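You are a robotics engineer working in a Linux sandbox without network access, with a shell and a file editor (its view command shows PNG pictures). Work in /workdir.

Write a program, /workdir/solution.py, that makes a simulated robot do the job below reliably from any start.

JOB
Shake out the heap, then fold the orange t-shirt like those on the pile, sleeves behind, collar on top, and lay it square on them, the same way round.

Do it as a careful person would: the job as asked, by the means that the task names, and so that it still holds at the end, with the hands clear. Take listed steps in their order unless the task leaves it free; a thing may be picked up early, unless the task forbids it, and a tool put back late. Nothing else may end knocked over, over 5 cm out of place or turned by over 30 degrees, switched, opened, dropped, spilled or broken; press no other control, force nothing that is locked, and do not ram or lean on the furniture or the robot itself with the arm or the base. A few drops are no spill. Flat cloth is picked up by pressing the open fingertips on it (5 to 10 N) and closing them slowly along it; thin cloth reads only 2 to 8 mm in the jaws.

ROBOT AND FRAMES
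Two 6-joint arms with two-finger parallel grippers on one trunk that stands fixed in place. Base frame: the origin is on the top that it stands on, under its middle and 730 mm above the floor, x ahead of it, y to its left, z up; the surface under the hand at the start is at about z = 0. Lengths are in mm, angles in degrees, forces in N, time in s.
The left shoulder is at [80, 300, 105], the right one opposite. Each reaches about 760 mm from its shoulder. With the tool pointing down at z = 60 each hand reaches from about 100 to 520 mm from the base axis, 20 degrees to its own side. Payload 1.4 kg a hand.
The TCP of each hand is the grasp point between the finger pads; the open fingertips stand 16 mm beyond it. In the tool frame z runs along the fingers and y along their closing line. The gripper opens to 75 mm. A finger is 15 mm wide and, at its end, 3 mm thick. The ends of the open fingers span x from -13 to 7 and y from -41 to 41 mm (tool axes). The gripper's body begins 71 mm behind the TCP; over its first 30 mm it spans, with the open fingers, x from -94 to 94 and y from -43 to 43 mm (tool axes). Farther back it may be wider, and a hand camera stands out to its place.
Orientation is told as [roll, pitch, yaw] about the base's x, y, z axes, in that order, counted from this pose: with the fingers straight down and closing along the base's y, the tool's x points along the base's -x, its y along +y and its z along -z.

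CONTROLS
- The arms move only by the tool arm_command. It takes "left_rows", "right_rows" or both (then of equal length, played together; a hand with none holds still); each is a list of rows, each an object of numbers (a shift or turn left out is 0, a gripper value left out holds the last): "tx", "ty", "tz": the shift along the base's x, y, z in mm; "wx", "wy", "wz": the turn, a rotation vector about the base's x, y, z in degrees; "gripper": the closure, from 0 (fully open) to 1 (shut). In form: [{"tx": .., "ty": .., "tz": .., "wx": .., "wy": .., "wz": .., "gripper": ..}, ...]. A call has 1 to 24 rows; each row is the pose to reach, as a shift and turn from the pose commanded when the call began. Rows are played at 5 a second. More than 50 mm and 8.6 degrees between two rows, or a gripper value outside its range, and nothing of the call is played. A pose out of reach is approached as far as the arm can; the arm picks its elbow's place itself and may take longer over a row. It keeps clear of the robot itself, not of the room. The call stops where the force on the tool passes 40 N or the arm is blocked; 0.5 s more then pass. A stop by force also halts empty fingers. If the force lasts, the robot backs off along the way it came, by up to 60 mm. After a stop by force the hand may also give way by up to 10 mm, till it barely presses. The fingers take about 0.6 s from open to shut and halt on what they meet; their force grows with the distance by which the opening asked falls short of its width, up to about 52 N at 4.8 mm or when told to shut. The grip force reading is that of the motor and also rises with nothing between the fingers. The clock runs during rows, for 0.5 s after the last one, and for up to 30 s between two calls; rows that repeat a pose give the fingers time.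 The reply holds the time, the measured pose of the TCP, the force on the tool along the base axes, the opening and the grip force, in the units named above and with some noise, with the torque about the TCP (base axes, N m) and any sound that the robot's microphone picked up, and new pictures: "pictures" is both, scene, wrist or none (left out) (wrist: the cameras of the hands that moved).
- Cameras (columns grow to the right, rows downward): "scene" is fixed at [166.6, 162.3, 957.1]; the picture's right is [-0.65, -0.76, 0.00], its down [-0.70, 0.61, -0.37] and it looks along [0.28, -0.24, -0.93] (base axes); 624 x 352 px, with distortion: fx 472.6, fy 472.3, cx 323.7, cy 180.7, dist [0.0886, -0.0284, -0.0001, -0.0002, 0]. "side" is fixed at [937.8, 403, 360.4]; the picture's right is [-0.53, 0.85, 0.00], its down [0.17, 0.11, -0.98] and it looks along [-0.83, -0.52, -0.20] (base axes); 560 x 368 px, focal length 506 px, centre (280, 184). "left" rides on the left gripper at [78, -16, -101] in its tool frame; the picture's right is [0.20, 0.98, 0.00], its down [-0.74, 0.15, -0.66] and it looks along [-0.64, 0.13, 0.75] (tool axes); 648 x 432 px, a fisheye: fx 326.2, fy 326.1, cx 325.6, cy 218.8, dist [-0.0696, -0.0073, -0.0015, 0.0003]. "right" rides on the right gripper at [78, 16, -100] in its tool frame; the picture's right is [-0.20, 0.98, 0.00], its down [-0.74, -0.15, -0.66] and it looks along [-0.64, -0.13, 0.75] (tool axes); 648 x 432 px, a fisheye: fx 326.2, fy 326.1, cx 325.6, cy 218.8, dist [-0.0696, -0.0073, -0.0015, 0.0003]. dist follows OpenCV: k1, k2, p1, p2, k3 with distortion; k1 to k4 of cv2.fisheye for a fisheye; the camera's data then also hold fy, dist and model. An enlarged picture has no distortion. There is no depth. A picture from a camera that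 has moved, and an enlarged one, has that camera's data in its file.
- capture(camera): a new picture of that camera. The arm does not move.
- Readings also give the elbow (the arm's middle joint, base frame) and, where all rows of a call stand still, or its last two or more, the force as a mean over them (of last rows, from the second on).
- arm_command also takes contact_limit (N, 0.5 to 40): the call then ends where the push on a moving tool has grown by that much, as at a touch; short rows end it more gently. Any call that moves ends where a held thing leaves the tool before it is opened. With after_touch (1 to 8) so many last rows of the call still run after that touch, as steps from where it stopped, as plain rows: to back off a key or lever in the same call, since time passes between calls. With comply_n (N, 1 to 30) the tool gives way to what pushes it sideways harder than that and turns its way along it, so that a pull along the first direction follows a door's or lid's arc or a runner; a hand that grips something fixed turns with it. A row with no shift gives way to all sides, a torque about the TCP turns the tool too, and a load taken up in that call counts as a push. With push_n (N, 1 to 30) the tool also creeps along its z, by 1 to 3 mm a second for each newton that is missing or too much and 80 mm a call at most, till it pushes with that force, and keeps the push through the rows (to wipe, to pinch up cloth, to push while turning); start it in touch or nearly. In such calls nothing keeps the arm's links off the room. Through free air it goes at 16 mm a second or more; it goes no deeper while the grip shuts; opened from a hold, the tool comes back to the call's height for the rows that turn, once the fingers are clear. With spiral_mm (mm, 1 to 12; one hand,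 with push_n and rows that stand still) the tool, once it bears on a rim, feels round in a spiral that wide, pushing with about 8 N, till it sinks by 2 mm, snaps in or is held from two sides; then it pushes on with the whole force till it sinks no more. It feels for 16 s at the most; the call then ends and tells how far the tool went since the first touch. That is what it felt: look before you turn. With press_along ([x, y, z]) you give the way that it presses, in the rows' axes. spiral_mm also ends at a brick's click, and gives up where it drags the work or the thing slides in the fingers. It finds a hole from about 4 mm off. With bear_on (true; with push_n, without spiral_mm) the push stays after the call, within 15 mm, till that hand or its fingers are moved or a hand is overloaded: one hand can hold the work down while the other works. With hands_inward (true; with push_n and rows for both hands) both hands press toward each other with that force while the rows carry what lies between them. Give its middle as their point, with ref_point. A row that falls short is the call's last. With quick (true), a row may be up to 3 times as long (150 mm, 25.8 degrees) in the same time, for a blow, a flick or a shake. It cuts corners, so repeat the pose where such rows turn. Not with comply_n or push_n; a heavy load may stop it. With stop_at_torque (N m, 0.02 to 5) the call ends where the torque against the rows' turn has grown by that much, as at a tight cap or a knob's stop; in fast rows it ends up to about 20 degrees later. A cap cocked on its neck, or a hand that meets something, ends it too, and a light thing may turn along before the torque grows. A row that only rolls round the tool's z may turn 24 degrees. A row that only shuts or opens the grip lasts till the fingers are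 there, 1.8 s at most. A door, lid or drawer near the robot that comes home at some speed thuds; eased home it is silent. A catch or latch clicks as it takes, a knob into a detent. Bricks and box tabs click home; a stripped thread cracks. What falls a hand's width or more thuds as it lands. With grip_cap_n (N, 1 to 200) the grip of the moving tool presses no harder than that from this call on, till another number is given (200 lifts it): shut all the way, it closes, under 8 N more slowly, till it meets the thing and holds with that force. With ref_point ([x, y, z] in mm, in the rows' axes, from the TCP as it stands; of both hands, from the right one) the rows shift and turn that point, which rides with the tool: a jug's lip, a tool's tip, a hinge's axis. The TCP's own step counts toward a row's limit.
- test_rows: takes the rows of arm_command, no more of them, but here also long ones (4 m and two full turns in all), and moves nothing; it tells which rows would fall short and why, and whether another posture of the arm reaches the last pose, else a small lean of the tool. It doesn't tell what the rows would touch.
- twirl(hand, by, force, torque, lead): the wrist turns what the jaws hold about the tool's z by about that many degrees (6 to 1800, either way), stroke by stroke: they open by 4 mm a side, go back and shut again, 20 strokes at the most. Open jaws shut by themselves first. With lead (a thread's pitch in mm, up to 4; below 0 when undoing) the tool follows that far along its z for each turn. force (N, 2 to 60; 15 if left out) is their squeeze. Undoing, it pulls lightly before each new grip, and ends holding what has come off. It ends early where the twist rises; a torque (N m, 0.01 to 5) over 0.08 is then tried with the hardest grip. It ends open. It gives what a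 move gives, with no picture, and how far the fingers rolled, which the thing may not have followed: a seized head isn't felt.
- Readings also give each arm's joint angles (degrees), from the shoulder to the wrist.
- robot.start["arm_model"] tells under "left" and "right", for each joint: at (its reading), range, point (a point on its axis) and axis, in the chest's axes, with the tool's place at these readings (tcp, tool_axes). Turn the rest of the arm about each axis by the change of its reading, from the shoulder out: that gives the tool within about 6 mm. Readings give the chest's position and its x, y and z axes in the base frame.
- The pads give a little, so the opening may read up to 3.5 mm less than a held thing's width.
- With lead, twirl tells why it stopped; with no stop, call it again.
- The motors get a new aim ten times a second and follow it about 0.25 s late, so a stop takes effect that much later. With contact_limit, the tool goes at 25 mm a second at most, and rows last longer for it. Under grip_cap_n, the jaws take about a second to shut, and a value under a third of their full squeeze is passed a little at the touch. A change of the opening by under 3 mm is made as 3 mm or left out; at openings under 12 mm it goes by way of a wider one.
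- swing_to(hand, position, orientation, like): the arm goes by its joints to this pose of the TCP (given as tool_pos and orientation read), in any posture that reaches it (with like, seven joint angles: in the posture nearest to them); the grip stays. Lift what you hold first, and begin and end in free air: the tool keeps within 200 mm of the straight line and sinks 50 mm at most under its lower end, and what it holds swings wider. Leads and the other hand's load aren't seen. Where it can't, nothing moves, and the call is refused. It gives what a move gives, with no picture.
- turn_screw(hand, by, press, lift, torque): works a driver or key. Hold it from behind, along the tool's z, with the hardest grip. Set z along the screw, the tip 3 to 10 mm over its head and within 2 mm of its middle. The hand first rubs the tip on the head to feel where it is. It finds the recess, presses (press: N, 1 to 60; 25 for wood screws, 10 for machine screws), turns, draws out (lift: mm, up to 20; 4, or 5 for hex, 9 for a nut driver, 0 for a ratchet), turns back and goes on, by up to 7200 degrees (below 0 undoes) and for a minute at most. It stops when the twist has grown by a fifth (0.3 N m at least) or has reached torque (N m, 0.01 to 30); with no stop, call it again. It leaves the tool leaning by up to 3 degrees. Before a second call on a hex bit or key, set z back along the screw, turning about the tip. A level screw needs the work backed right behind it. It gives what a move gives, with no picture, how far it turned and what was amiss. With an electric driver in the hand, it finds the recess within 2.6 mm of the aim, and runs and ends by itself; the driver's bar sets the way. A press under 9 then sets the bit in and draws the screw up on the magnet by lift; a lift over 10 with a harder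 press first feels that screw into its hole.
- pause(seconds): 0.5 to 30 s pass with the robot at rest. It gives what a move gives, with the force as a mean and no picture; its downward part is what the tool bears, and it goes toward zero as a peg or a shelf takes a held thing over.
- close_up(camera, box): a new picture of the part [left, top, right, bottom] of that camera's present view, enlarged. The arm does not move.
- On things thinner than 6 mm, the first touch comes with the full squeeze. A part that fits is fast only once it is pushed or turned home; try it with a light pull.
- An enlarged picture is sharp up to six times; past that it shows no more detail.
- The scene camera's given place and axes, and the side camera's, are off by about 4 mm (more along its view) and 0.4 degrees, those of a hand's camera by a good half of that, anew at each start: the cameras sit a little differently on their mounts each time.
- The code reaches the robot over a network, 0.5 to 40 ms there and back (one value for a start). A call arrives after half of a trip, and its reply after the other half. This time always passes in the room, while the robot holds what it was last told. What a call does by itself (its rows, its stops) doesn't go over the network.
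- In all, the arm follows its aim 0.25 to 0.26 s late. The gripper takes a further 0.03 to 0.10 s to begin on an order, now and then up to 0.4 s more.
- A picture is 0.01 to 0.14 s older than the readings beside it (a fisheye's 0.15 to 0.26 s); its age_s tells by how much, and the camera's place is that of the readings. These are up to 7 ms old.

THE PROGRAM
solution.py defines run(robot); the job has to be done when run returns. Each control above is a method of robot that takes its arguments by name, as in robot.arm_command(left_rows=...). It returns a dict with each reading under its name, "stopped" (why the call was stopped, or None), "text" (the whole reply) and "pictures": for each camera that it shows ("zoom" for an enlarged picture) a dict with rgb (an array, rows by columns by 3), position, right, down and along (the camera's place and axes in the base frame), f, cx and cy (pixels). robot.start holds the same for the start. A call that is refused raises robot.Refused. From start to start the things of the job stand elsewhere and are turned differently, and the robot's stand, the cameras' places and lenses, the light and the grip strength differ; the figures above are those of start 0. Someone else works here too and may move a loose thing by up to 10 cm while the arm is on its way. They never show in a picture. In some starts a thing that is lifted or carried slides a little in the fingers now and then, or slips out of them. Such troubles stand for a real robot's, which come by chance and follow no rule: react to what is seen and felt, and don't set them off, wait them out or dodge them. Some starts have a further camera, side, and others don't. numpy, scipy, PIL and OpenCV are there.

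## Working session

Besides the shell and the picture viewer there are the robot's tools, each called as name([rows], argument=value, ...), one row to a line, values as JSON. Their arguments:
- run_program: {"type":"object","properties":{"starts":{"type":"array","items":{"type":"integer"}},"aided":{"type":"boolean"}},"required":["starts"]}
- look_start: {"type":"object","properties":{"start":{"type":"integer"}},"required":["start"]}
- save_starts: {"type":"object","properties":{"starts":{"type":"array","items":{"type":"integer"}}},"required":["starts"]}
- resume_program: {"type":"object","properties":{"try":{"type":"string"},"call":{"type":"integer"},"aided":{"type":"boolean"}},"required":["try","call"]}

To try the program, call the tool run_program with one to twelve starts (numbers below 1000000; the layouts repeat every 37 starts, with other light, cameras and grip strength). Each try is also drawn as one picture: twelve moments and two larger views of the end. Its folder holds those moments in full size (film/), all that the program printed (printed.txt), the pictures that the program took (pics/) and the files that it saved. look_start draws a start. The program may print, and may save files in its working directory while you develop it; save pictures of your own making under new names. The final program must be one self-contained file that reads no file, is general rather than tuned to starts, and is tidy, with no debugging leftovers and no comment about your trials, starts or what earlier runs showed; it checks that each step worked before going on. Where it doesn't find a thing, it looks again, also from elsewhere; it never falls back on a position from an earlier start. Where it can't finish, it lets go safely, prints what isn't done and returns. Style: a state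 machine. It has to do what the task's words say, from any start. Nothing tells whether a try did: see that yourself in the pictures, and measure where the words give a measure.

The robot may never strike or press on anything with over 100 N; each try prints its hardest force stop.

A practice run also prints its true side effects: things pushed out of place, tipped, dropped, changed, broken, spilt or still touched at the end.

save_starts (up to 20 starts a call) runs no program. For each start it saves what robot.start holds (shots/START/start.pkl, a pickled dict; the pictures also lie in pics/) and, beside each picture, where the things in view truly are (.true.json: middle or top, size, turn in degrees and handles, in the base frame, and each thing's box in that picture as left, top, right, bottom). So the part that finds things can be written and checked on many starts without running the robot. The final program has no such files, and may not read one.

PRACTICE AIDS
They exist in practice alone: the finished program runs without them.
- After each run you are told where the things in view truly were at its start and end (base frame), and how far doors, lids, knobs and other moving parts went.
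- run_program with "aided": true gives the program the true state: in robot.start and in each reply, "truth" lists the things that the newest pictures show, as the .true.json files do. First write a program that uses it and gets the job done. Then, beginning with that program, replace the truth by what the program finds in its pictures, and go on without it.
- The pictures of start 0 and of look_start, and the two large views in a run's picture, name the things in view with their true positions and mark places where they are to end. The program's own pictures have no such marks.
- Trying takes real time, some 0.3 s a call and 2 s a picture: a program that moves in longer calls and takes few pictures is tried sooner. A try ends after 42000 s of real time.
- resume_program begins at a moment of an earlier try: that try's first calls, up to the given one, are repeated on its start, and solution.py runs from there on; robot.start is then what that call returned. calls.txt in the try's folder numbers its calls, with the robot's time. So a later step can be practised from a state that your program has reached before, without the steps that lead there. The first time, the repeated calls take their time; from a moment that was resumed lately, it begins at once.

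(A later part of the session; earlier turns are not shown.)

View /workdir/dev/m.png

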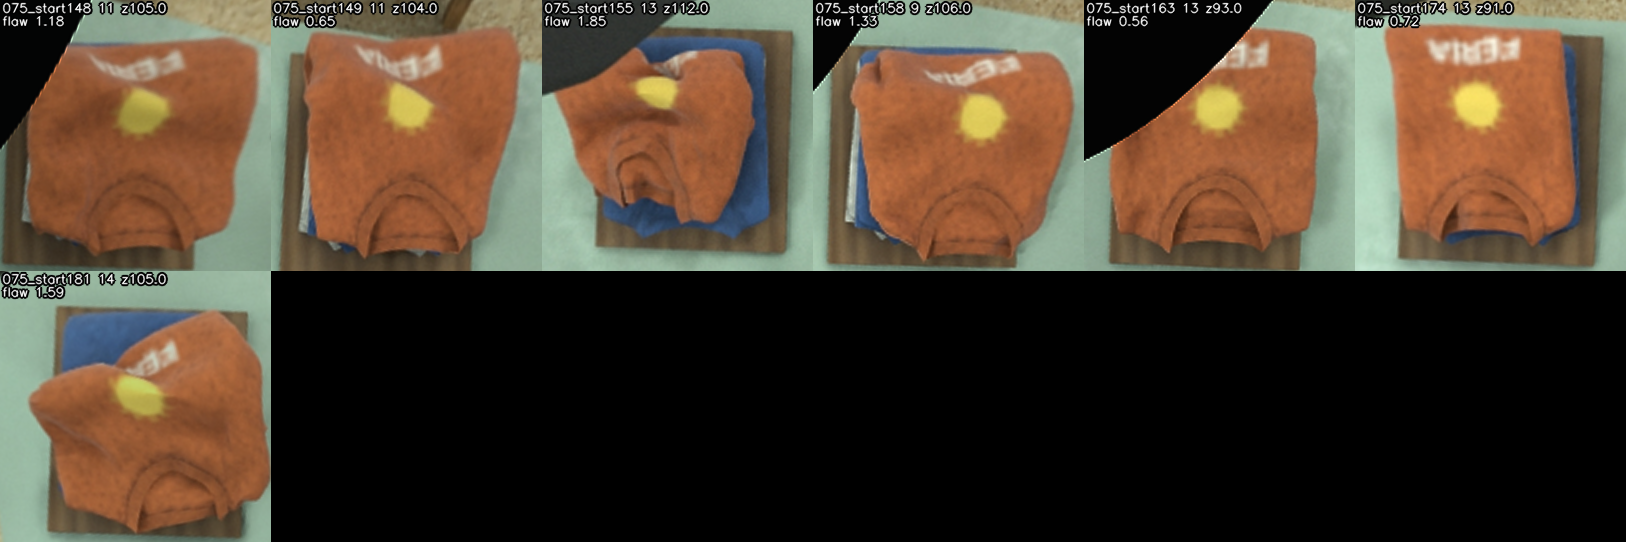

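```bash
cd /workdir; cat dev/src/h_fold.py dev/src/j_job.py
```

```text
# ---------------------------------------------------------------- folding

def arc(start, end, height):
    phase = np.linspace(0.0, np.pi, 9)
    share = 0.35 * (1.0 - np.cos(phase)) + 0.3 * phase / np.pi
    return between([start, end], share) + np.outer(height * np.sin(phase), UP)


def next_tuck(body):
    """The point to fold in next, in the body's frame: both sides at the hem, then the sleeves."""
    for stretch, side in itertools.product(((42.0, 50.0), (ARMPIT, np.inf)), (1, -1)):
        tip = body.outermost(side, *stretch)
        if side * tip[1] > HALF_STRIP + 32.0:
            return tip
    return None


def plan_tuck(hands, body, tip):
    """A plan to turn a point of the edge over the fold line."""
    side, strokes = np.sign(tip[1]), []
    inward = -side * heading(body.frame.bearing + 90.0)
    for inset in np.arange(10.0, 60.0, 8.0) + 4.0 * min(hands.misses, 2):
        start, radius = body.frame.place(tip) + inset * inward, abs(tip[1]) - inset - HALF_STRIP
        end = body.frame.place([tip[0] + 14.0 * (tip[0] > ARMPIT), side * (HALF_STRIP - radius + 2.0)])
        if hands.table.grid.sample(hands.table.room, start - 20.0 * inward) > -4.0:
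            stroke = Stroke(arc(at_height(start, 2.0), at_height(end, 15.0), max(0.8 * radius, 15.0)), angle(inward),
                            opening=40.0, wipe=at_height(20.0 * inward, 0.0))
            strokes += [replace(stroke, leeway=30.0, slant=np.linspace(15.0 * (not hands.misses), -25.0, 9)), stroke]
    return hands.plan_either(*strokes[:4])


def upright(frame, profile):
    """A way in the upright plane along a frame, given as how far ahead and how high its points are."""
    return at_height(frame.place(np.multiply(profile, [1.0, 0.0])), np.transpose(profile)[1])


def plan_double(hands, body):
    """A plan to take the strip by its shoulders and lay them on the hem, which turns it face up.

    The hands first rise steeply, which draws the hem away from the robot, and part a little to keep the collar taut.
    """
    frame, along = body.frame, heading(body.frame.bearing)
    for inset, span in itertools.product((14.0, 28.0, 42.0, 56.0, 76.0), (128.0, 144.0)):
        start = body.sight.reach(frame, [56.0, -56.0]).min() - inset - 5.0 * min(hands.misses, 2)
        end = 2.0 * body.length - start - 322.0
        points = at_height(frame.place([[start, span / 2], [start, -span / 2]]), 3.0)
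        top = 190.0 - inset
        way = upright(frame, [[start, 3], [start - 5, 0.35 * top], [start - 10, 0.7 * top], [start - 20, top],
                              [0.7 * start + 0.3 * end, top + 5], [0.4 * start + 0.6 * end, 0.9 * top],
                              [end + 60, 0.68 * top], [end + 20, 0.4 * top], [end, 26]])
        strokes = abreast(points, way, np.full(9, frame.bearing), np.interp(range(9), [0, 2], [span, span + 16.0]),
                          toe_in=165.0, leeway=45.0, slant=np.interp(range(9), [3, 7], [0.0, -28.0]), strictness=3.0,
                          opening=46.0)
        for side, stroke in zip((1, -1), strokes.values()):
            stroke.wipe = at_height(10.0 * side * left_of(along) - 42.0 * along, 6.0)
        if plan := hands.table.grid.sample(hands.table.inland, points).min() > 22.0 and hands.plan(strokes):
            return plan
    return None


def plan_brush(hands, packet, height):
    """A plan to stroke over the chest toward the collar, which lays the collar out flat."""
    way = upright(packet.frame, [[65, height], [120, height], [175, height], [225, height + 12.0]])
    return hands.plan_either(*(Stroke(way[:count], packet.frame.bearing + 90.0, 15.0, bank=-20.0, opening=JAWS)
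                               for count in (4, 3)))


# ---------------------------------------------------------------- stacking

LANDING = 3     # the points at the end of a way to the pile that lead down onto it


def plan_carry(hands, packet, pile):
    """A plan for both hands to take the packet by its sides, through all layers, and lay it on the pile.

    The hands land moving ahead, so that the collar end trails.
    """
    hold = min(packet.length - 95.0, 135.0)
    sides = [packet.frame.ahead(hold).turned(deg) for deg in (-90.0, 90.0)]
    points = at_height([side.place([packet.sight.reach(side, [0.0])[0] - 26.0, 0.0]) for side in sides], 3.0)
    raised = upright(Frame(points.mean(0)[:2], facing_of(points)), [[0, 3], [10, 35], [30, 75], [45, 120]])
    laid = upright(pile.ahead(packet.length / 2 + 7.0 - hold), [[-55, 135], [-38, 107], [-16, 80], [0, 62]])
    way = np.vstack([raised, np.linspace(at_height(raised[-1], laid[0, 2]), laid[0], 5)[1:-1], laid])
    facings = np.interp(range(len(way)), [3, 7], [facing_of(points), pile.bearing])
    strokes = abreast(points, way, facings, norm(points[0] - points[1]), toe_in=90.0, leeway=5.0, strictness=30.0,
                      opening=66.0, press=8.0)
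    for side, stroke in zip((1, -1), strokes.values()):
        stroke.bank = side * np.interp(range(len(way)), [0, 4], [-10.0, 15.0])
        stroke.wipe = at_height(-30.0 * heading(stroke.across[-1]), 0.0)
    for slants in sorted(itertools.product((6.0, 22.0, 38.0), repeat=2), key=sum):
        plan = hands.plan({hand: replace(strokes[hand], slant=slant) for hand, slant in zip(HANDS, slants)})
        if plan and cost_of(plan) < 45.0:
            return plan
    return None


def plan_ferry(hands, packet, pile):
    """A plan for one hand to take the packet by a ridge across it and swing it round its own foot to the pile."""
    hand, hold, plans = min(HANDS, key=lambda h: norm(pile.origin - NOMINAL[h].foot[:2])), 72.0, []
    raised = upright(packet.frame.ahead(hold), [[0, 3], [0, 50], [0, 110], [0, 170], [0, 210]])
    laid = upright(pile.ahead(packet.length / 2 + 6.0 - hold), [[-90, 210], [-85, 160], [-35, 100], [0, 58]])
    for swing, rounds in itertools.product(swings(hand, raised[-1], laid[0]), (0.0, 360.0)):
        way = np.vstack([raised, swing, laid])
        turning = (pile.bearing + 180.0 - packet.frame.bearing) % 360.0 - rounds
        across = packet.frame.bearing + 180.0 + np.interp(np.arange(len(way)), [4, 12], [0.0, turning])
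        slant = np.interp(np.arange(len(way)), [0, 2, 13, 15], [0.0, 30.0, 30.0, 0.0])
        plans.append(hands.plan({hand: Stroke(way, across, 5.0, slant, strictness=10.0, opening=70.0, press=10.0)}))
    return cheapest(plans)


def plan_tug(hands, stacked):
    """A plan to draw out the corner that falls shortest of its place, or two such; None if none does."""
    lacks, strokes = stacked.lacks(), []
    for i in np.argsort(-norm(lacks))[:(norm(lacks) > max(10.0, 0.5 * norm(lacks).max())).sum()]:
        start, way = stacked.corners[i] - 14.0 * CORNERS[i], stacked.pile.bearing + angle(lacks[i])
        places = stacked.pile.place(np.linspace(start, start + lacks[i], 5))
        strokes.append(Stroke(at_height(places, PILE_TOP + np.array([4.0, 16.0, 20.0, 18.0, 14.0])), way, 45.0,
                              wipe=at_height(10.0 * heading(way), 6.0)))
    both = (hands.plan(dict(zip(HANDS, pair))) for pair in itertools.permutations(strokes[:2], 2))
    return cheapest(both) or hands.plan_either(*strokes)


# ---------------------------------------------------------------- the job

HEM_SPAN = 283.0


class State(Enum):
    SURVEY = "the things have not been found"
    SHAKE_OUT = "the shirt is not shaken out flat"
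    FOLD_SIDES = "the shirt's sides are not folded in"
    FOLD_IN_HALF = "the shirt is not folded in half"
    SMOOTH = "the collar does not lie flat"
    STACK = "the shirt is not on the pile"
    SQUARE_UP = "the shirt does not lie neatly on the pile"
    LEFT_UNTIDY = "the shirt is folded and on the pile, but not neatly"
    DONE = "nothing is left to do"


# How often each state may be gone through.
PATIENCE = {State.SURVEY: 9, State.SHAKE_OUT: 70, State.FOLD_SIDES: 70, State.FOLD_IN_HALF: 14, State.SMOOTH: 30,
            State.STACK: 14, State.SQUARE_UP: 60}


class Hold(Enum):
    """What the shirt was held by when it was last laid down."""
    NONE, TIPS, HEM, HEM_TO_SWAP = range(4)


class Job:
    """The state machine. Each state looks at what the last one left, acts at most once and names the next state."""

    def __init__(self, robot):
        self.rig, self.table = Rig(robot), Table()
        self.eyes, self.hands = Eyes(self.rig), Hands(self.rig, self.table)
        self.visits = dict.fromkeys(State, 0)
        self.around = None          # points round the place where the shirt should be
        self.sight = None           # the last look, if nothing has been touched since
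        self.pile = self.body = self.fold = None
        self.hold, self.lane, self.held_ends = Hold.NONE, None, None
        self.hem_holds = self.flat_lays = self.tucks = self.brushes = self.tugs = 0    # in a row
        self.rounds = 0

    # The states

    def survey(self):
        views = []
        for hand in HANDS:
            views += self.eyes.survey(hand, jitter=2.0 * (self.visits[State.SURVEY] - 1))
            if calibrate(self.rig, hand, views) < 8:
                raise Setback("a camera does not find the robot's feet")
        self.eyes.learn_colours(views)
        mosaic = self.table.chart(self.eyes, views)
        shirt, pile = (self.table.grid.outline((mosaic.share(colour) > 0.6) & (self.table.inland > 0))
                       for colour in (is_orange, is_blue))
        if shirt is None:
            raise Setback("the shirt is not in sight")
        self.around, self.sight = shirt, None
        if not (self.pile and self.covers_pile(shirt)):
            if pile is None:
                raise Setback("the pile is not in sight")
            self.pile = find_pile(self.eyes, pile)
        return State.SHAKE_OUT

    def shake_out(self):
        sight = self.look()
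        if self.table.has_changed(sight) and self.visits[State.SURVEY] < 4:
            return State.SURVEY
        if self.hold is Hold.HEM_TO_SWAP and self.spread_by_hem(self.held_corners(sight)[::-1]):
            return State.SHAKE_OUT
        if hem := self.find_hem(sight):
            self.body, self.tucks = trace_body(sight, sight.midline(hem, 30.0, 190.0)), 0
            if self.ready_to_fold():
                return State.FOLD_SIDES
            by_hem = self.hem_holds < (4 if self.body.sleeve_reach() > 24.0 else 2)
            if self.turn_face_down(sight, hem) if by_hem else self.spread_by_sleeves():
                return State.SHAKE_OUT
        if not self.spread_by_tips(sight, self.tip_pairs(sight)):
            self.fetch(sight)
        return State.SHAKE_OUT

    def fold_sides(self):
        self.body = trace_body(self.look(5.0), self.body.frame)
        if not self.body.is_stretched() or self.tucks > 8:
            return State.SHAKE_OUT
        tip = next_tuck(self.body)
        if tip is None:
            return State.FOLD_IN_HALF
        plan = plan_tuck(self.hands, self.body, tip)
        self.hold, self.hem_holds, self.flat_lays = Hold.NONE, 0, 0
        if not plan:
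            return State.SHAKE_OUT
        self.tucks += 1
        self.make(plan, GENTLE)
        return State.FOLD_SIDES

    def fold_in_half(self):
        self.body = trace_body(self.look(5.0), self.body.frame)
        plan = self.body.is_strip() and plan_double(self.hands, self.body)
        if not plan:
            return State.SHAKE_OUT
        self.make(plan, CARRYING)
        self.fold, self.brushes = self.body.frame.ahead(WAIST + 60.0).turned(180.0), 0
        self.around = self.fold.ahead(FOLDED_HALF[0]).place(CORNERS * FOLDED_HALF)
        return State.SMOOTH

    def smooth(self):
        packet = trace_packet(self.look(10.0), self.fold)
        self.fold = packet.frame
        ruffled = self.brushes < (3 if packet.shortfall() > 16.0 else 1) and packet.sight.shows_print()
        if plan := ruffled and plan_brush(self.hands, packet, 22.0 - 4.0 * self.brushes):
            self.sight, self.brushes = None, self.brushes + 1
            self.hands.brush(plan)
            return State.SMOOTH
        return State.STACK

    def stack(self):
        packet = trace_packet(self.look(10.0), self.fold)
        if self.covers_pile(packet.sight.points):
            return State.SQUARE_UP
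        if not packet.is_sound():
            return State.SHAKE_OUT
        self.look_at_pile()
        plan = plan_carry(self.hands, packet, self.pile) or plan_ferry(self.hands, packet, self.pile)
        if not plan:
            self.table.awkward_lanes.append(self.lane)
            return State.SHAKE_OUT
        self.around = np.vstack([self.around, self.pile.place(CORNERS * FOLDED_HALF)])
        self.make(plan, CARRYING, LANDING)
        self.rounds, self.tugs = self.rounds + 1, 0
        return State.SQUARE_UP

    def square_up(self):
        stacked = inspect_pile(self.eyes, self.pile)
        self.around = stacked.sight.outline
        if moved := follow_pile(stacked.sight.mosaic, self.pile):
            self.pile = moved
        if moved or not stacked.is_folded():
            return State.SHAKE_OUT
        if plan := stacked.flaw() > 0.76 + 0.03 * self.tugs and self.tugs < 7 and plan_tug(self.hands, stacked):
            self.tugs += 1
            self.make(plan, CREEP)
            return State.SQUARE_UP
        if stacked.flaw() < min(0.84 + 0.06 * self.rounds, 1.0):
            return State.DONE
        can_redo = all(self.visits[state] < 0.8 * limit for state, limit in PATIENCE.items())
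        return State.SHAKE_OUT if can_redo else State.LEFT_UNTIDY

    # Their parts

    def covers_pile(self, points):
        return (np.abs(self.pile.local(points)) < FOLDED_HALF + 10.0).all(1).any()

    def look_at_pile(self):
        before, self.pile = self.pile, find_pile(self.eyes, self.pile.place(CORNERS * FOLDED_HALF))
        if norm(self.pile.origin - before.origin) > 30.0:
            self.survey()

    def look(self, z=3.0):
        self.sight = self.sight or look_at_shirt(self.eyes, self.around, z)
        self.around = self.sight.outline
        return self.sight

    def make(self, plan, pace, landing=0):
        self.sight = None
        self.hands.pinch(plan)
        self.hands.carry(plan, pace, landing)

    def find_hem(self, sight):
        """The hem's frame or None. It is expected where it was held or hung lowest; elsewhere it has to fit better."""
        searches = [(None, 6.0)]
        if self.hold in (Hold.HEM, Hold.TIPS):
            held = Frame(self.held_ends.mean(0), self.lane.bearing)
            searches.insert(0, (held if self.hold is Hold.HEM else held.ahead(300.0).turned(180.0), 10.5))
        for near, tolerance in searches:
            hem, misfit = sight.find(HEM_END, near)
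            if misfit < tolerance:
                return hem
        return None

    def ready_to_fold(self):
        body = self.body
        trunk = body.frame.place(Grid([[20.0, -125.0], [body.length - 50.0, 125.0]], 0.0, 10.0).points)
        flat = body.is_stretched() and body.sight.grid.sample(body.sight.depth, trunk).min() > -8.0
        if not flat or body.sight.shows_print():
            return False
        self.flat_lays += 1
        if body.sleeve_reach() < 24.0 / self.flat_lays or body.length < LENGTH - 8.0 - 8.0 * self.flat_lays:
            return False
        clear = self.table.grid.sample(self.table.room, trunk).min() > 0.0
        tucks = (plan_tuck(self.hands, body, cuff) for cuff in body.cuffs())
        if clear and plan_double(self.hands, body) and all(tucks):
            return True
        if self.hold is Hold.HEM:
            self.table.awkward_lanes.append(self.lane)
        return False

    def pinch_place(self, sight, tip, radius=36.0):
        """A place for a pinch near a point of the outline, with the height of what bears it; NaN if that is unsure."""
        point = sight.within(tip, radius)
        on_pile = np.clip(self.pile.local(point), 22.0 - FOLDED_HALF, FOLDED_HALF - 22.0)
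        if norm(self.pile.place(on_pile) - point) < 30.0:
            return at_height(self.pile.place(on_pile), PILE_TOP)
        distances = norm(sight.points - point) + 1000.0 * (self.table.grid.sample(self.table.room, sight.points) < 12.0)
        return at_height(sight.points[distances.argmin()], 0.0 if distances.min() < 45.0 else np.nan)

    def held_corners(self, sight):
        outward = unit(self.held_ends - self.held_ends.mean(0)) - 0.6 * heading(self.lane.bearing)
        return np.array([self.pinch_place(sight, sight.tip_near(*pair), 32.0) for pair in zip(self.held_ends, outward)])

    def tip_pairs(self, sight):
        """What hung lowest with each point held before, and then the pairs of tips that lie farthest apart."""
        pairs = sorted(itertools.combinations(sight.tips(), 2), key=lambda pair: -norm(pair[0] - pair[1]))
        if self.hold is not Hold.TIPS:
            return pairs
        lowest = sight.outline[(sight.outline @ heading(self.lane.bearing)).argmax()]
        return [(lowest, sight.tip_near(end, end - sight.points.mean(0))) for end in self.held_ends] + pairs

    def lay(self, hold, plan, lane, newer_first=HANDS):
        self.sight, self.lane = None, lane
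        self.hands.pinch(plan)
        self.hold = Hold.NONE
        self.around = [lane.place(hand, 460.0, out, 0.0)[:2] for hand in HANDS for out in (0.0, 390.0)]
        if hold is Hold.HEM_TO_SWAP:
            self.hands.carry(plan, 60.0)
        else:
            spread(self.hands, plan, lane, HEM_SPAN if hold is Hold.HEM else 520.0, hold is Hold.HEM)
        self.hold, self.held_ends = hold, np.array([self.hands.tip(hand)[:2] for hand in newer_first])

    def turn_face_down(self, sight, hem):
        """Hold the hem so that the shirt comes to lie face down, or else prepare that hold."""
        corners = np.array([self.pinch_place(sight, sight.nearest(hem.place([-5.0, side * 160.0])), 32.0)
                            for side in ((-1, 1) if sight.shows_print() else (1, -1))])
        if self.spread_by_hem(corners):
            return True
        if not sight.shows_print() and self.body.length < LENGTH - 45.0:
            return self.spread_by_hem(corners[::-1])
        if found := plan_swap(self.hands, corners[::-1]):
            self.hem_holds = 0
            self.lay(Hold.HEM_TO_SWAP, *found)
        return bool(found)

    def spread_by_hem(self, corners):
        if found := self.hands.misses < 3 and plan_spread(self.hands, corners, HEM_SPAN, FLAT_SHAPE):
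            self.lay(Hold.HEM, *found)
            self.hem_holds += 1
        return bool(found)

    def spread_by_sleeves(self):
        return self.spread_by_tips(self.body.sight, [self.body.frame.place(self.body.cuffs(ARMPIT + 50.0))])

    def spread_by_tips(self, sight, pairs):
        for pair in pairs[self.hands.misses // 2:][:10]:
            points = np.array([self.pinch_place(sight, tip) for tip in pair])
            order = min((1, -1), key=lambda o: abs(facing_of(points[::o])))
            apart = norm(points[0] - points[1])
            if found := apart > 110.0 and plan_spread(self.hands, points[::order], max(380.0, apart), LOOSE_SHAPE):
                self.hem_holds = 0
                self.lay(Hold.TIPS, *found, HANDS[::order])
                return True
        return False

    def fetch(self, sight):
        lane = next(find_lanes(self.table, 380.0, LOOSE_SHAPE))
        for tip in self.rig.random.permutation(sight.outline)[:20]:
            point = self.pinch_place(sight, tip, 50.0)
            hand = min(HANDS, key=lambda h: abs(norm(point[:2] - NOMINAL[h].foot[:2]) - 300.0))
            if plan := plan_fetch(self.hands, hand, point, lane):
                self.hold = Hold.NONE
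                self.around = np.vstack([self.around, plan[hand].stroke.way[-7:, :2]])
                self.make(plan, 70.0)
                return
        raise Setback("the shirt is out of reach")

    def run(self):
        steps = {State.SURVEY: self.survey, State.SHAKE_OUT: self.shake_out, State.FOLD_SIDES: self.fold_sides,
                 State.FOLD_IN_HALF: self.fold_in_half, State.SMOOTH: self.smooth, State.STACK: self.stack,
                 State.SQUARE_UP: self.square_up}
        state = State.SURVEY
        while self.visits[state] < PATIENCE.get(state, 0):
            self.visits[state] += 1
            try:
                state = steps[state]()
                self.hands.misses = 0
            except Setback as setback:
                print(f"Looking again, because {setback}.")
                self.sight = None
                with suppress(Setback):
                    self.hands.set_down()
                self.hands.misses += 1
                state = State.SURVEY if isinstance(setback, Lost) else state
        with suppress(Setback):
            self.rig.park()
        if state is not State.DONE:
            print(f"Not done: {state.value}.")


def run(robot):
    Job(robot).run()
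```

```bash
cd /workdir; cat dev/src/e_hold.py dev/src/f_spread.py
```

```text
# ---------------------------------------------------------------- planning how a hand is held

FINGERTIP = np.array([-3.0, 0.0, 16.0])
HOVER, POISED = 115.0, 36.0
ARMS_APART = 14.0
SHOULDER_LIFT = np.array([0.0, 20.0, 0.0, 0.0, 0.0, 0.0])
# The attitudes to choose from: a twist, a lean that keeps both fingertips level, and a roll that does not.
ATTITUDE_TICKS = np.arange(-180.0, 180.0, 15.0), np.arange(-100.0, 101.0, 10.0), np.arange(-90.0, 91.0, 15.0)
TWIST, LEAN, ROLL = (ticks.ravel() for ticks in np.meshgrid(*ATTITUDE_TICKS, indexing="ij"))
ATTITUDES = turn(2, TWIST) @ Rotation.from_rotvec(np.c_[ROLL, LEAN, 0 * ROLL], degrees=True).as_matrix() @ FINGERS_DOWN
CHANGE_COSTS = [(wrap(ticks[:, None] - ticks) / scale) ** 2 for ticks, scale in zip(ATTITUDE_TICKS, (15.0, 36.0, 36.0))]


@dataclass
class Stroke:
    """What one hand does: it pinches at the first point of a way, and lets go at the last."""
    way: np.ndarray             # places of the fingertips
    across: np.ndarray          # heading of the line in which the fingers should close, for all points or for each
    leeway: float = 90.0        # by how much that heading may be off at the pinch
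    slant: np.ndarray = 0.0     # how far the fingers point along that heading instead of down
    bank: np.ndarray = 0.0      # and how far to the left of it
    strictness: float = 1.0     # how much it matters that the hand turns only as these angles do
    opening: float = 45.0
    wipe: np.ndarray = 0.0      # shift of the opened fingers before they rise
    press: float = 7.0          # in newtons
    pinches: bool = True        # if not, the way begins where the hand is
    lets_go: bool = True

    def pinch_alone(self):
        angles = {name: np.ravel(getattr(self, name))[0] for name in ("across", "slant", "bank")}
        return replace(self, way=self.way[:1], wipe=0.0, lets_go=False, **angles)

    def stations(self):
        """The way with two places of approach and three of retreat, and the wanted turn of the hand at each."""
        first, last = self.way[0], self.way[-1] + self.wipe
        approach = [at_height(first, max(HOVER, first[2] + 80.0)), first + POISED * UP] if self.pinches else [first] * 2
        retreat = [last + 30.0 * UP, at_height(last, max(HOVER, last[2] + 60.0))] if self.lets_go else [last] * 2
        across, slant, bank = (np.pad(np.broadcast_to(angles, len(self.way)), (2, 3), "edge")
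                               for angles in (self.across, self.slant, self.bank))
        return np.vstack([approach, self.way, last, retreat]), turn(2, across) @ turn(0, bank) @ turn(1, -slant)


class Route:
    """All postures in which a hand can pass the stations of a stroke, and the cheapest chain of them."""

    def __init__(self, hands, hand, stroke):
        self.stroke, self.arm = stroke, hands.rig.arms[hand]
        tips, turns = stroke.stations()
        axes = turns[:, None] @ ATTITUDES
        self.choices = self.arm.joints(tips[:, None] - axes @ FINGERTIP, axes)
        self.reached = ~np.isnan(self.choices[..., 0])
        self.choice_balls = self.arm.balls(self.choices[self.reached]).astype(np.float32)
        self.stiffness = 60.0 * stroke.strictness / np.clip(norm(np.diff(tips, axis=0)), 15.0, 90.0)
        deviation, tilt = np.abs(wrap(TWIST - 90.0, 180.0)), np.hypot(LEAN, ROLL)
        wishes = np.tile((tilt / 120.0) ** 2, (len(tips), 1))
        wishes[-4] += stroke.lets_go * ((tilt / 25.0) ** 2 + (deviation / 50.0) ** 2)
        if stroke.pinches:
            uneven = np.abs(axes[2, :, 2, 1]) > abs(turns[2, 2, 0]) + 0.02
            allowed = ~uneven & (np.abs(ROLL) < 20.0) & (tilt < 55.0) & (deviation <= stroke.leeway)
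            wishes[2] = np.where(allowed, (deviation / 30.0) ** 2 + (LEAN / 25.0) ** 2 + (ROLL / 10.0) ** 2, np.inf)
        else:
            wishes[2] = 200.0 * ((axes[2] - self.arm.pose(hands.rig.aim[hand])[1]) ** 2).sum((1, 2))
        leeway = hands.leeway(self.arm, self.choice_balls)
        self.costs = np.where(self.reached, wishes, np.inf)
        self.costs[self.reached] += np.where(leeway > 0.0, np.maximum(18.0 - leeway, 0.0) / 25.0, np.inf)
        self.choose(self.costs)

    def choose(self, costs):
        totals = costs.reshape(-1, *map(len, ATTITUDE_TICKS)).copy()
        for i, stiffness in enumerate(self.stiffness):
            onward = totals[i]
            for changes in CHANGE_COSTS:
                onward = (onward[..., None] + stiffness * changes[:, None, None]).min(0)
            totals[i + 1] += onward
        chain, self.cost = [totals[-1].argmin()], totals[-1].min()
        for total, stiffness in zip(totals[-2::-1], self.stiffness[::-1]):
            changes = sum(np.ix_(*(c[i] for c, i in zip(CHANGE_COSTS, np.unravel_index(chain[0], total.shape)))))
            chain.insert(0, (total + stiffness * changes).argmin())
        self.postures = self.choices[np.arange(len(chain)), chain]
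        self.balls = self.arm.balls(self.postures)

    def avoid(self, other_balls, softness):
        """Choose anew, keeping away from the other arm as it stands at each station."""
        parts = np.split(self.choice_balls, np.cumsum(self.reached.sum(1))[:-1])
        gaps = np.concatenate([arms_gap(part, other) for part, other in zip(parts, other_balls)])
        costs = self.costs.copy()
        costs[self.reached] += (np.maximum(2.0 * ARMS_APART - gaps, 0.0) / softness) ** 2
        self.choose(costs)

    def touching(self, opening):
        """The posture for the pinch in which the lower fingertip just touches, with the jaws this wide open."""
        rise = opening / 2 * abs(self.arm.pose(self.postures[2])[1][2, 1])
        return between(self.postures[[2, 1]], max(rise - 4.0, 0.0) / POISED)

    def is_sound(self):
        """Whether the hand also stays on its way, and clear of the robot, between the stations."""
        postures = dense(self.postures, 2)
        places = self.arm.pose(postures)[0]
        return norm(places - dense(places[::2], 2)).max() < 35.0 and own_gap(self.arm.balls(postures)).min() > 15.0


def cost_of(plan):
    return sum(route.cost for route in plan.values())


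def cheapest(plans):
    return min(filter(None, plans), key=cost_of, default=None)


# ---------------------------------------------------------------- pinching and carrying

class Hands:
    """Plans and makes strokes, with one hand or with both in step. A plan gives the route for each hand."""

    def __init__(self, rig, table):
        self.rig, self.table = rig, table
        self.misses = 0     # setbacks in a row; they make the next try differ

    def leeway(self, arm, balls):
        """How much more room an arm has than it needs from itself, the mast and what is on the table."""
        hand = balls[..., WRIST_AND_PALM, :]
        over = hand[..., 2] - BALL_RADII[WRIST_AND_PALM] - self.table.grid.sample(self.table.heights, hand)
        return np.minimum(over.min(-1) - 5.0, own_gap(balls) - 20.0)

    def plan(self, strokes):
        """A plan for these strokes with which the arms stay apart; None if there is none."""
        if any(np.isnan(stroke.way).any() for stroke in strokes.values()):
            return None
        if any(len(s.way) > 1 and s.pinches for s in strokes.values()):
            if not self.plan({hand: stroke.pinch_alone() for hand, stroke in strokes.items()}):
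                return None
        routes = {hand: Route(self, hand, stroke) for hand, stroke in strokes.items()}
        if np.isinf(cost_of(routes)):
            return None
        return cheapest(self.keep_apart({hand: copy.copy(routes[hand]) for hand in order})
                        for order in itertools.permutations(routes))

    def keep_apart(self, plan):
        """Let the arms give way to each other in turn, ever more firmly; gives the plan if that succeeds."""
        parked = np.tile(PARK, (max(len(route.postures) for route in plan.values()), 1))

        def balls(hand, steps):
            return self.rig.arms[hand].balls(dense(plan[hand].postures if hand in plan else parked, steps))

        needed = ARMS_APART + 5.0 * min(self.misses, 2)
        for softness, hand in itertools.product((40.0, 20.0, 10.0, 4.0), plan):
            if arms_gap(balls("left", 2), balls("right", 2)).min() < needed + 4.0:
                plan[hand].avoid(balls(OTHER[hand], 1), softness)
        apart = arms_gap(balls("left", 2), balls("right", 2)).min() > needed
        return plan if apart and all(route.is_sound() for route in plan.values()) else None

    def plan_either(self, *strokes):
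        """The best plan for one hand to make the first of these strokes that can be made."""
        for stroke in strokes:
            if plan := cheapest(self.plan({hand: stroke}) for hand in HANDS):
                return plan
        return None

    def tip(self, hand):
        p, axes = self.rig.arms[hand].pose(self.rig.aim[hand])
        return p + axes @ FINGERTIP

    def plan_onward(self, ways, across=0.0, **manner):
        """A plan to go on along these ways from where the hands are."""
        return self.plan({hand: Stroke(np.vstack([self.tip(hand), way]), across, pinches=False, **manner)
                          for hand, way in ways.items()})

    def approach(self, plan):
        self.rig.travel({**dict.fromkeys(HANDS, PARK), **{h: r.postures[0] for h, r in plan.items()}},
                        {h: r.stroke.opening for h, r in plan.items()})
        self.rig.stay()
        self.advance(plan, slice(1, 2), STEADY)

    def pinch(self, plan):
        """Press the open fingertips on the cloth and close them."""
        self.approach(plan)
        self.rig.lead({h: [r.touching(r.stroke.opening)] for h, r in plan.items()}, CREEP)
        for i, share in enumerate((1.0, 1.0, 0.84, 0.68, 0.52, 0.36, 0.2, 0.0)):
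            # The press changes from row to row, since a row that only works the jaws would wait for them.
            extra = 3.0 * min(self.misses, 1) + i % 2
            openings = {h: share * r.stroke.opening for h, r in plan.items()}
            aims = {h: [r.arm.pressing(r.touching(openings[h]), r.stroke.press + extra)] for h, r in plan.items()}
            self.rig.lead(aims, CREEP, openings)
        self.rig.flush()
        self.advance(plan, slice(2, 3), STEADY)
        self.check_hold(plan)

    def brush(self, plan):
        """Follow the way with the fingers open."""
        self.approach(plan)
        self.advance(plan, slice(2, -3), CREEP)
        self.withdraw(plan)

    def advance(self, plan, part, pace):
        self.rig.lead({hand: route.postures[part] for hand, route in plan.items()}, pace)

    def check_hold(self, plan):
        self.rig.flush()
        if any(self.rig.width(hand) < HELD_WIDTH for hand in plan):
            raise Setback("a hand is empty")

    def let_go(self, plan):
        self.rig.stay(2, {hand: self.rig.width(hand) + 24.0 for hand in plan})
        self.withdraw(plan)

    def withdraw(self, plan):
        self.advance(plan, slice(-3, -1), GENTLE)
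        self.advance(plan, slice(-1, None), STEADY)
        if self.cloth_clings():
            raise Setback("the shirt clings to a finger")

    def cloth_clings(self):
        """Shut the jaws, which should be empty, and tell whether they meet cloth."""
        self.rig.stay(1, dict.fromkeys(HANDS, 0.0))
        self.rig.flush()
        return any(self.rig.width(hand) >= HELD_WIDTH for hand in HANDS)

    def carry(self, plan, pace, landing=0):
        """Follow the way and let go; the cloth is given time to hang still before so many last points."""
        self.advance(plan, slice(3, -3 - landing), pace)
        if landing:
            self.rig.stay(7)
            self.advance(plan, slice(-3 - landing, -3), pace)
        self.check_hold(plan)
        self.let_go(plan)

    def shift_to(self, heights):
        """Queue a move of these hands straight up or down to these heights; tells whether they can go there."""
        ways = {hand: np.linspace(self.tip(hand), at_height(self.tip(hand), z), 6)[1:] for hand, z in heights.items()}
        if plan := self.plan_onward(ways, lets_go=False):
            self.advance(plan, slice(3, -3), GENTLE)
        return bool(plan)

    def set_down(self):
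        """From any state: lower what a hand still holds, open, rise and park."""
        places = {hand: self.tip(hand) for hand in HANDS}
        if any(self.rig.opening[hand] == 0 and self.rig.width(hand) >= HELD_WIDTH for hand in HANDS):
            floors = {hand: self.table.grid.sample(self.table.heights, places[hand]) + 25.0 for hand in HANDS}
            with suppress(Setback):
                self.shift_to({hand: min(places[hand][2], floors[hand]) for hand in HANDS})
                self.rig.flush()
        for opening, height in ((40.0, HOVER + 20.0), (JAWS, 250.0), (JAWS, 350.0)):
            self.rig.stay(3, dict.fromkeys(HANDS, opening))
            if not self.shift_to({hand: max(self.tip(hand)[2], height) for hand in HANDS}):
                self.rig.lead({h: [self.rig.aim[h] - SHOULDER_LIFT * (self.tip(h)[2] < HOVER)] for h in HANDS}, GENTLE)
            if not self.cloth_clings():
                break
        self.rig.park()


# ---------------------------------------------------------------- shaking out

SHAKE_HEIGHT, HANG_HEIGHT = 490.0, 425.0


@dataclass
class Lane:
    """A strip of table along which the hanging shirt is drawn toward the robot."""
    end: np.ndarray
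    bearing: float
    run: float

    def place(self, hand, span, out, z):
        along = heading(self.bearing)
        return at_height(self.end + np.multiply.outer(out, along) + NOMINAL[hand].side * span / 2 * left_of(along), z)


def footprint(lengths, half_width, weight):
    """Where laid cloth will lie: how far out from the held edge, how far aside, and how much it matters."""
    return [[out, aside, weight] for out in lengths for aside in (-half_width, 0.0, half_width)]


LOOSE_SHAPE = np.array(footprint((0, 120, 250), 150.0, 1.0) + footprint([340], 60.0, 0.3))
FLAT_SHAPE = np.array(footprint((0, 70, 140, 355), 150.0, 1.5) + footprint([392], 60.0, 0.8)
                      + footprint((230, 300), 232.0, 1.2) + footprint([330], 195.0, 0.8))
EDGE_SHAPE = np.array(footprint([-15], 155.0, 4.0) + footprint((100, 200), 150.0, 0.5))


def rate_edges(table, bearings, shape, step):
    """Places and bearings for a held edge, each with a cost for what the cloth would lie on."""
    ends = Grid([[90.0, -390.0], [330.0, 390.0]], 0.0, step).spots
    ends, bearings = np.repeat(ends, len(bearings), 0), np.tile(bearings, len(ends))
    spots = ends[:, None] + shape[:, :1] * heading(bearings)[:, None] + shape[:, 1:2] * heading(bearings + 90)[:, None]
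    lack = np.maximum((45.0 - table.clearance) / 25.0, (20.0 - table.inland) / 25.0).clip(min=0.0)
    return ends, bearings, table.grid.sample(lack, spots) ** 2 @ shape[:, 2]


def find_lanes(table, span, shape):
    """Lanes, best first, for cloth of this shape that is held by this span."""
    ends, bearings, costs = rate_edges(table, np.linspace(-48.0, 48.0, 17), shape, 10.0)
    along, aside, runs = heading(bearings), heading(bearings + 90), np.full(len(ends), 450.0)
    for arm in NOMINAL.values():
        hand = ends + arm.side * span / 2 * aside
        offset = hand - arm.foot[:2]
        cramped = [150 - norm(offset), 135 - norm(hand), 45 - table.grid.sample(table.room, hand)]
        edge = ends[:, None] + np.linspace(-135, 135, 7)[:, None] * aside[:, None]
        for distance in (norm(edge - arm.foot[:2]).min(1), norm(edge).min(1)):
            cramped += [150 - distance, 0.3 * (180 - distance)]
        costs += (np.maximum(cramped, 0.0) ** 2).sum(0) / 50.0
        reach = np.sqrt(np.maximum(665.0 ** 2 - (offset * aside).sum(1) ** 2, 0))
        runs = np.minimum(runs, reach - (offset * along).sum(1))
        shoulder = norm(ends + 360.0 * along + arm.side * 66.0 * aside - arm.foot[:2])
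        costs += (np.maximum(shoulder - 560.0, 0.0) / 70.0) ** 2 + (np.maximum(shoulder - 635.0, 0.0) / 8.0) ** 2
    costs += ((450.0 - runs) / 25.0) ** 2 + (bearings / 60.0) ** 2
    for lane in table.awkward_lanes:
        costs += 5.0 * np.exp(-(norm(ends - lane.end) / 40.0) ** 2 - ((bearings - lane.bearing) / 12.0) ** 2)
    for _ in range(4):
        i = costs.argmin()
        yield Lane(ends[i], bearings[i], runs[i])
        costs[(norm(ends - ends[i]) < 25) & (np.abs(bearings - bearings[i]) < 20)] = np.inf


def lay_down(lane, hand, span):
    share = np.linspace(1.0, 0.0, 9)
    return lane.place(hand, span, lane.run * share, 10.0 + (HANG_HEIGHT - 10.0) * share ** 1.25)


def facing_of(points):
    """The bearing square to the line between the left hand's point and the right hand's."""
    return wrap(angle(points[0] - points[1]) - 90.0)


def abreast(points, middles, facings, span, toe_in=0.0, **manner):
    """Strokes for both hands, which start at these points and then keep this span about a common way.

    The lines in which the hands close are turned toward each other by toe_in.
    """
    aside = at_height(np.reshape(span, (-1, 1)) / 2 * heading(facings + 90.0), 0.0)
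    manner.setdefault("wipe", at_height(-22.0 * heading(facings[-1]), 2.0))
    return {hand: Stroke(np.vstack([point, (middles + side * aside)[1:]]), facings - side * toe_in, **manner)
            for hand, side, point in zip(HANDS, (1, -1), points)}


def plan_spread(hands, points, span, shape):
    """A plan to take the shirt at two points (left hand, right hand), lift it over a lane and lay it along it."""
    share, middle, apart = np.linspace(0.0, 1.0, 7), np.mean(points, 0)[:2], norm(points[0] - points[1])
    for lane in find_lanes(hands.table, span, shape):
        lift = at_height(between([middle, lane.place("left", 0.0, 0.6 * lane.run, 0.0)[:2]], share),
                         between([points[:, 2].max() + 70.0, SHAKE_HEIGHT], share ** 0.7))
        middles = np.vstack([at_height(middle, 0.0), lift, lay_down(lane, "left", 0.0)])
        facings = np.pad(between([facing_of(points), lane.bearing], share), (1, 9), "edge")
        spans = np.r_[apart, apart - 16.0 * share, [span] * 9]
        plan = hands.plan(abreast(points, middles, facings, spans))
        if plan:
            return plan, lane
    return None


def plan_swap(hands, points):
    """A plan to lay the held edge down with one end behind the other, so that the hands can change places."""
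    ends, bearings, costs = rate_edges(hands.table, [-90.0, -80.0, -70.0, 70.0, 80.0, 90.0], EDGE_SHAPE, 15.0)
    span, middle = min(norm(points[0] - points[1]), 260.0), np.mean(points, 0)[:2]
    for i in np.argsort(costs + (norm(ends - [310.0, 0.0]) / 40.0) ** 2)[:60:3]:
        along = heading(bearings[i])
        keys = [[*middle, 70.0, facing_of(points)], [*ends[i] + 110.0 * along + [60.0, 0.0], 450.0, bearings[i] / 2],
                [*ends[i] + 170.0 * along, 220.0, bearings[i]], [*ends[i], 10.0, bearings[i]]]
        way = np.vstack([[*middle, 0.0, facing_of(points)], dense(keys, 5)])
        eased = np.interp(np.arange(len(way)), [0, 2], [1.0, 0.0])
        plan = hands.plan(abreast(points, way[:, :3], way[:, 3], span + eased * (norm(points[0] - points[1]) - span)))
        if plan and plan_spread(hands, at_height([plan[h].stroke.way[-1] for h in HANDS[::-1]], 0.0), span, FLAT_SHAPE):
            return plan, Lane(ends[i], bearings[i], 250.0)
    return None


def spread(hands, plan, lane, span, sweep=False):
    """Lift the pinched shirt, draw it taut or to this span, shake it and lay it down."""
    def aloft(width, moves, pace):
        ways = {hand: [lane.place(hand, width, 0.6 * lane.run + out, SHAKE_HEIGHT + up) for out, up in moves] for hand in HANDS}
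        onward = hands.plan_onward(ways, lane.bearing, lets_go=False)
        for i in range(len(moves) if onward else 0):
            hands.advance(onward, slice(3 + i, 4 + i), pace)
        return onward

    hands.advance(plan, slice(3, 4), STEADY)
    hands.advance(plan, slice(4, 10), 70.0)
    while True:
        hands.check_hold(plan)
        width = norm(hands.tip("left") - hands.tip("right"))
        pull = (hands.rig.lag("left") - hands.rig.lag("right"))[:2] @ heading(lane.bearing + 90.0)
        if pull > 24.0 or width > span - 1.0 or not aloft(min(width + 36.0, span), [(0, 0)], STEADY):
            break
    width -= 1.5 * max(pull - 16.0, 0.0)
    aloft(width, [(-50, -80), (40, 0), (-50, -80), (40, 0)], FLICK)
    if sweep:
        aloft(width, [(-120, -30), (-120, -110), (-60, -200), (30, -290), (130, -330), (130, -200), (110, -30)], 70.0)
    for shift, narrowing in itertools.product((0.0, 30.0, 60.0), (0.0, 30.0)):
        moved = replace(lane, end=lane.end + shift * heading(lane.bearing), run=lane.run - 1.5 * shift)
        ways = {hand: lay_down(moved, hand, width - narrowing) for hand in HANDS}
        if onward := hands.plan_onward(ways, lane.bearing, wipe=plan["left"].stroke.wipe):
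            plan = onward
            break
    hands.advance(plan, slice(-12, -11), 70.0)
    hands.advance(plan, slice(-11, -3), STEADY)
    hands.check_hold(plan)
    hands.let_go(plan)


def swings(hand, start, end):
    """Ways between two points round a hand's own foot: a wide one, and one that passes inside the mast."""
    foot = NOMINAL[hand].foot[:2]
    ends = np.array([start[:2], end[:2]]) - foot
    for radius in (norm(ends).mean(), 175.0):
        radii = between([norm(ends[0]), radius, radius, norm(ends[1])], np.linspace(0, 3, 9))
        places = foot + radii[:, None] * heading(np.linspace(*angle(ends), 9))
        yield at_height(places, np.linspace(start[2], end[2], 9))[1:-1]


def plan_fetch(hands, hand, point, lane):
    """A plan to lift the shirt by one point and draw it across the lane, where both hands reach it."""
    foot, middle = NOMINAL[hand].foot[:2], min(0.45 * lane.run, 170.0)
    aloft = foot + unit(point[:2] - foot) * np.clip(norm(point[:2] - foot), 210.0, 450.0)
    raised = np.linspace(point, at_height(aloft, HANG_HEIGHT), 7)
    laid = np.linspace(lane.place(hand, -200.0, middle, SHAKE_HEIGHT), lane.place(hand, 300.0, middle, 25.0), 7)
    for swing in swings(hand, raised[-1], laid[0]):
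        way = np.vstack([raised, swing, laid])
        over_table = hands.table.grid.sample(hands.table.inland, way).min() > 20.0
        if plan := over_table and hands.plan({hand: Stroke(way, NOMINAL[hand].bearing(way) + 90.0)}):
            return plan
    return None
```

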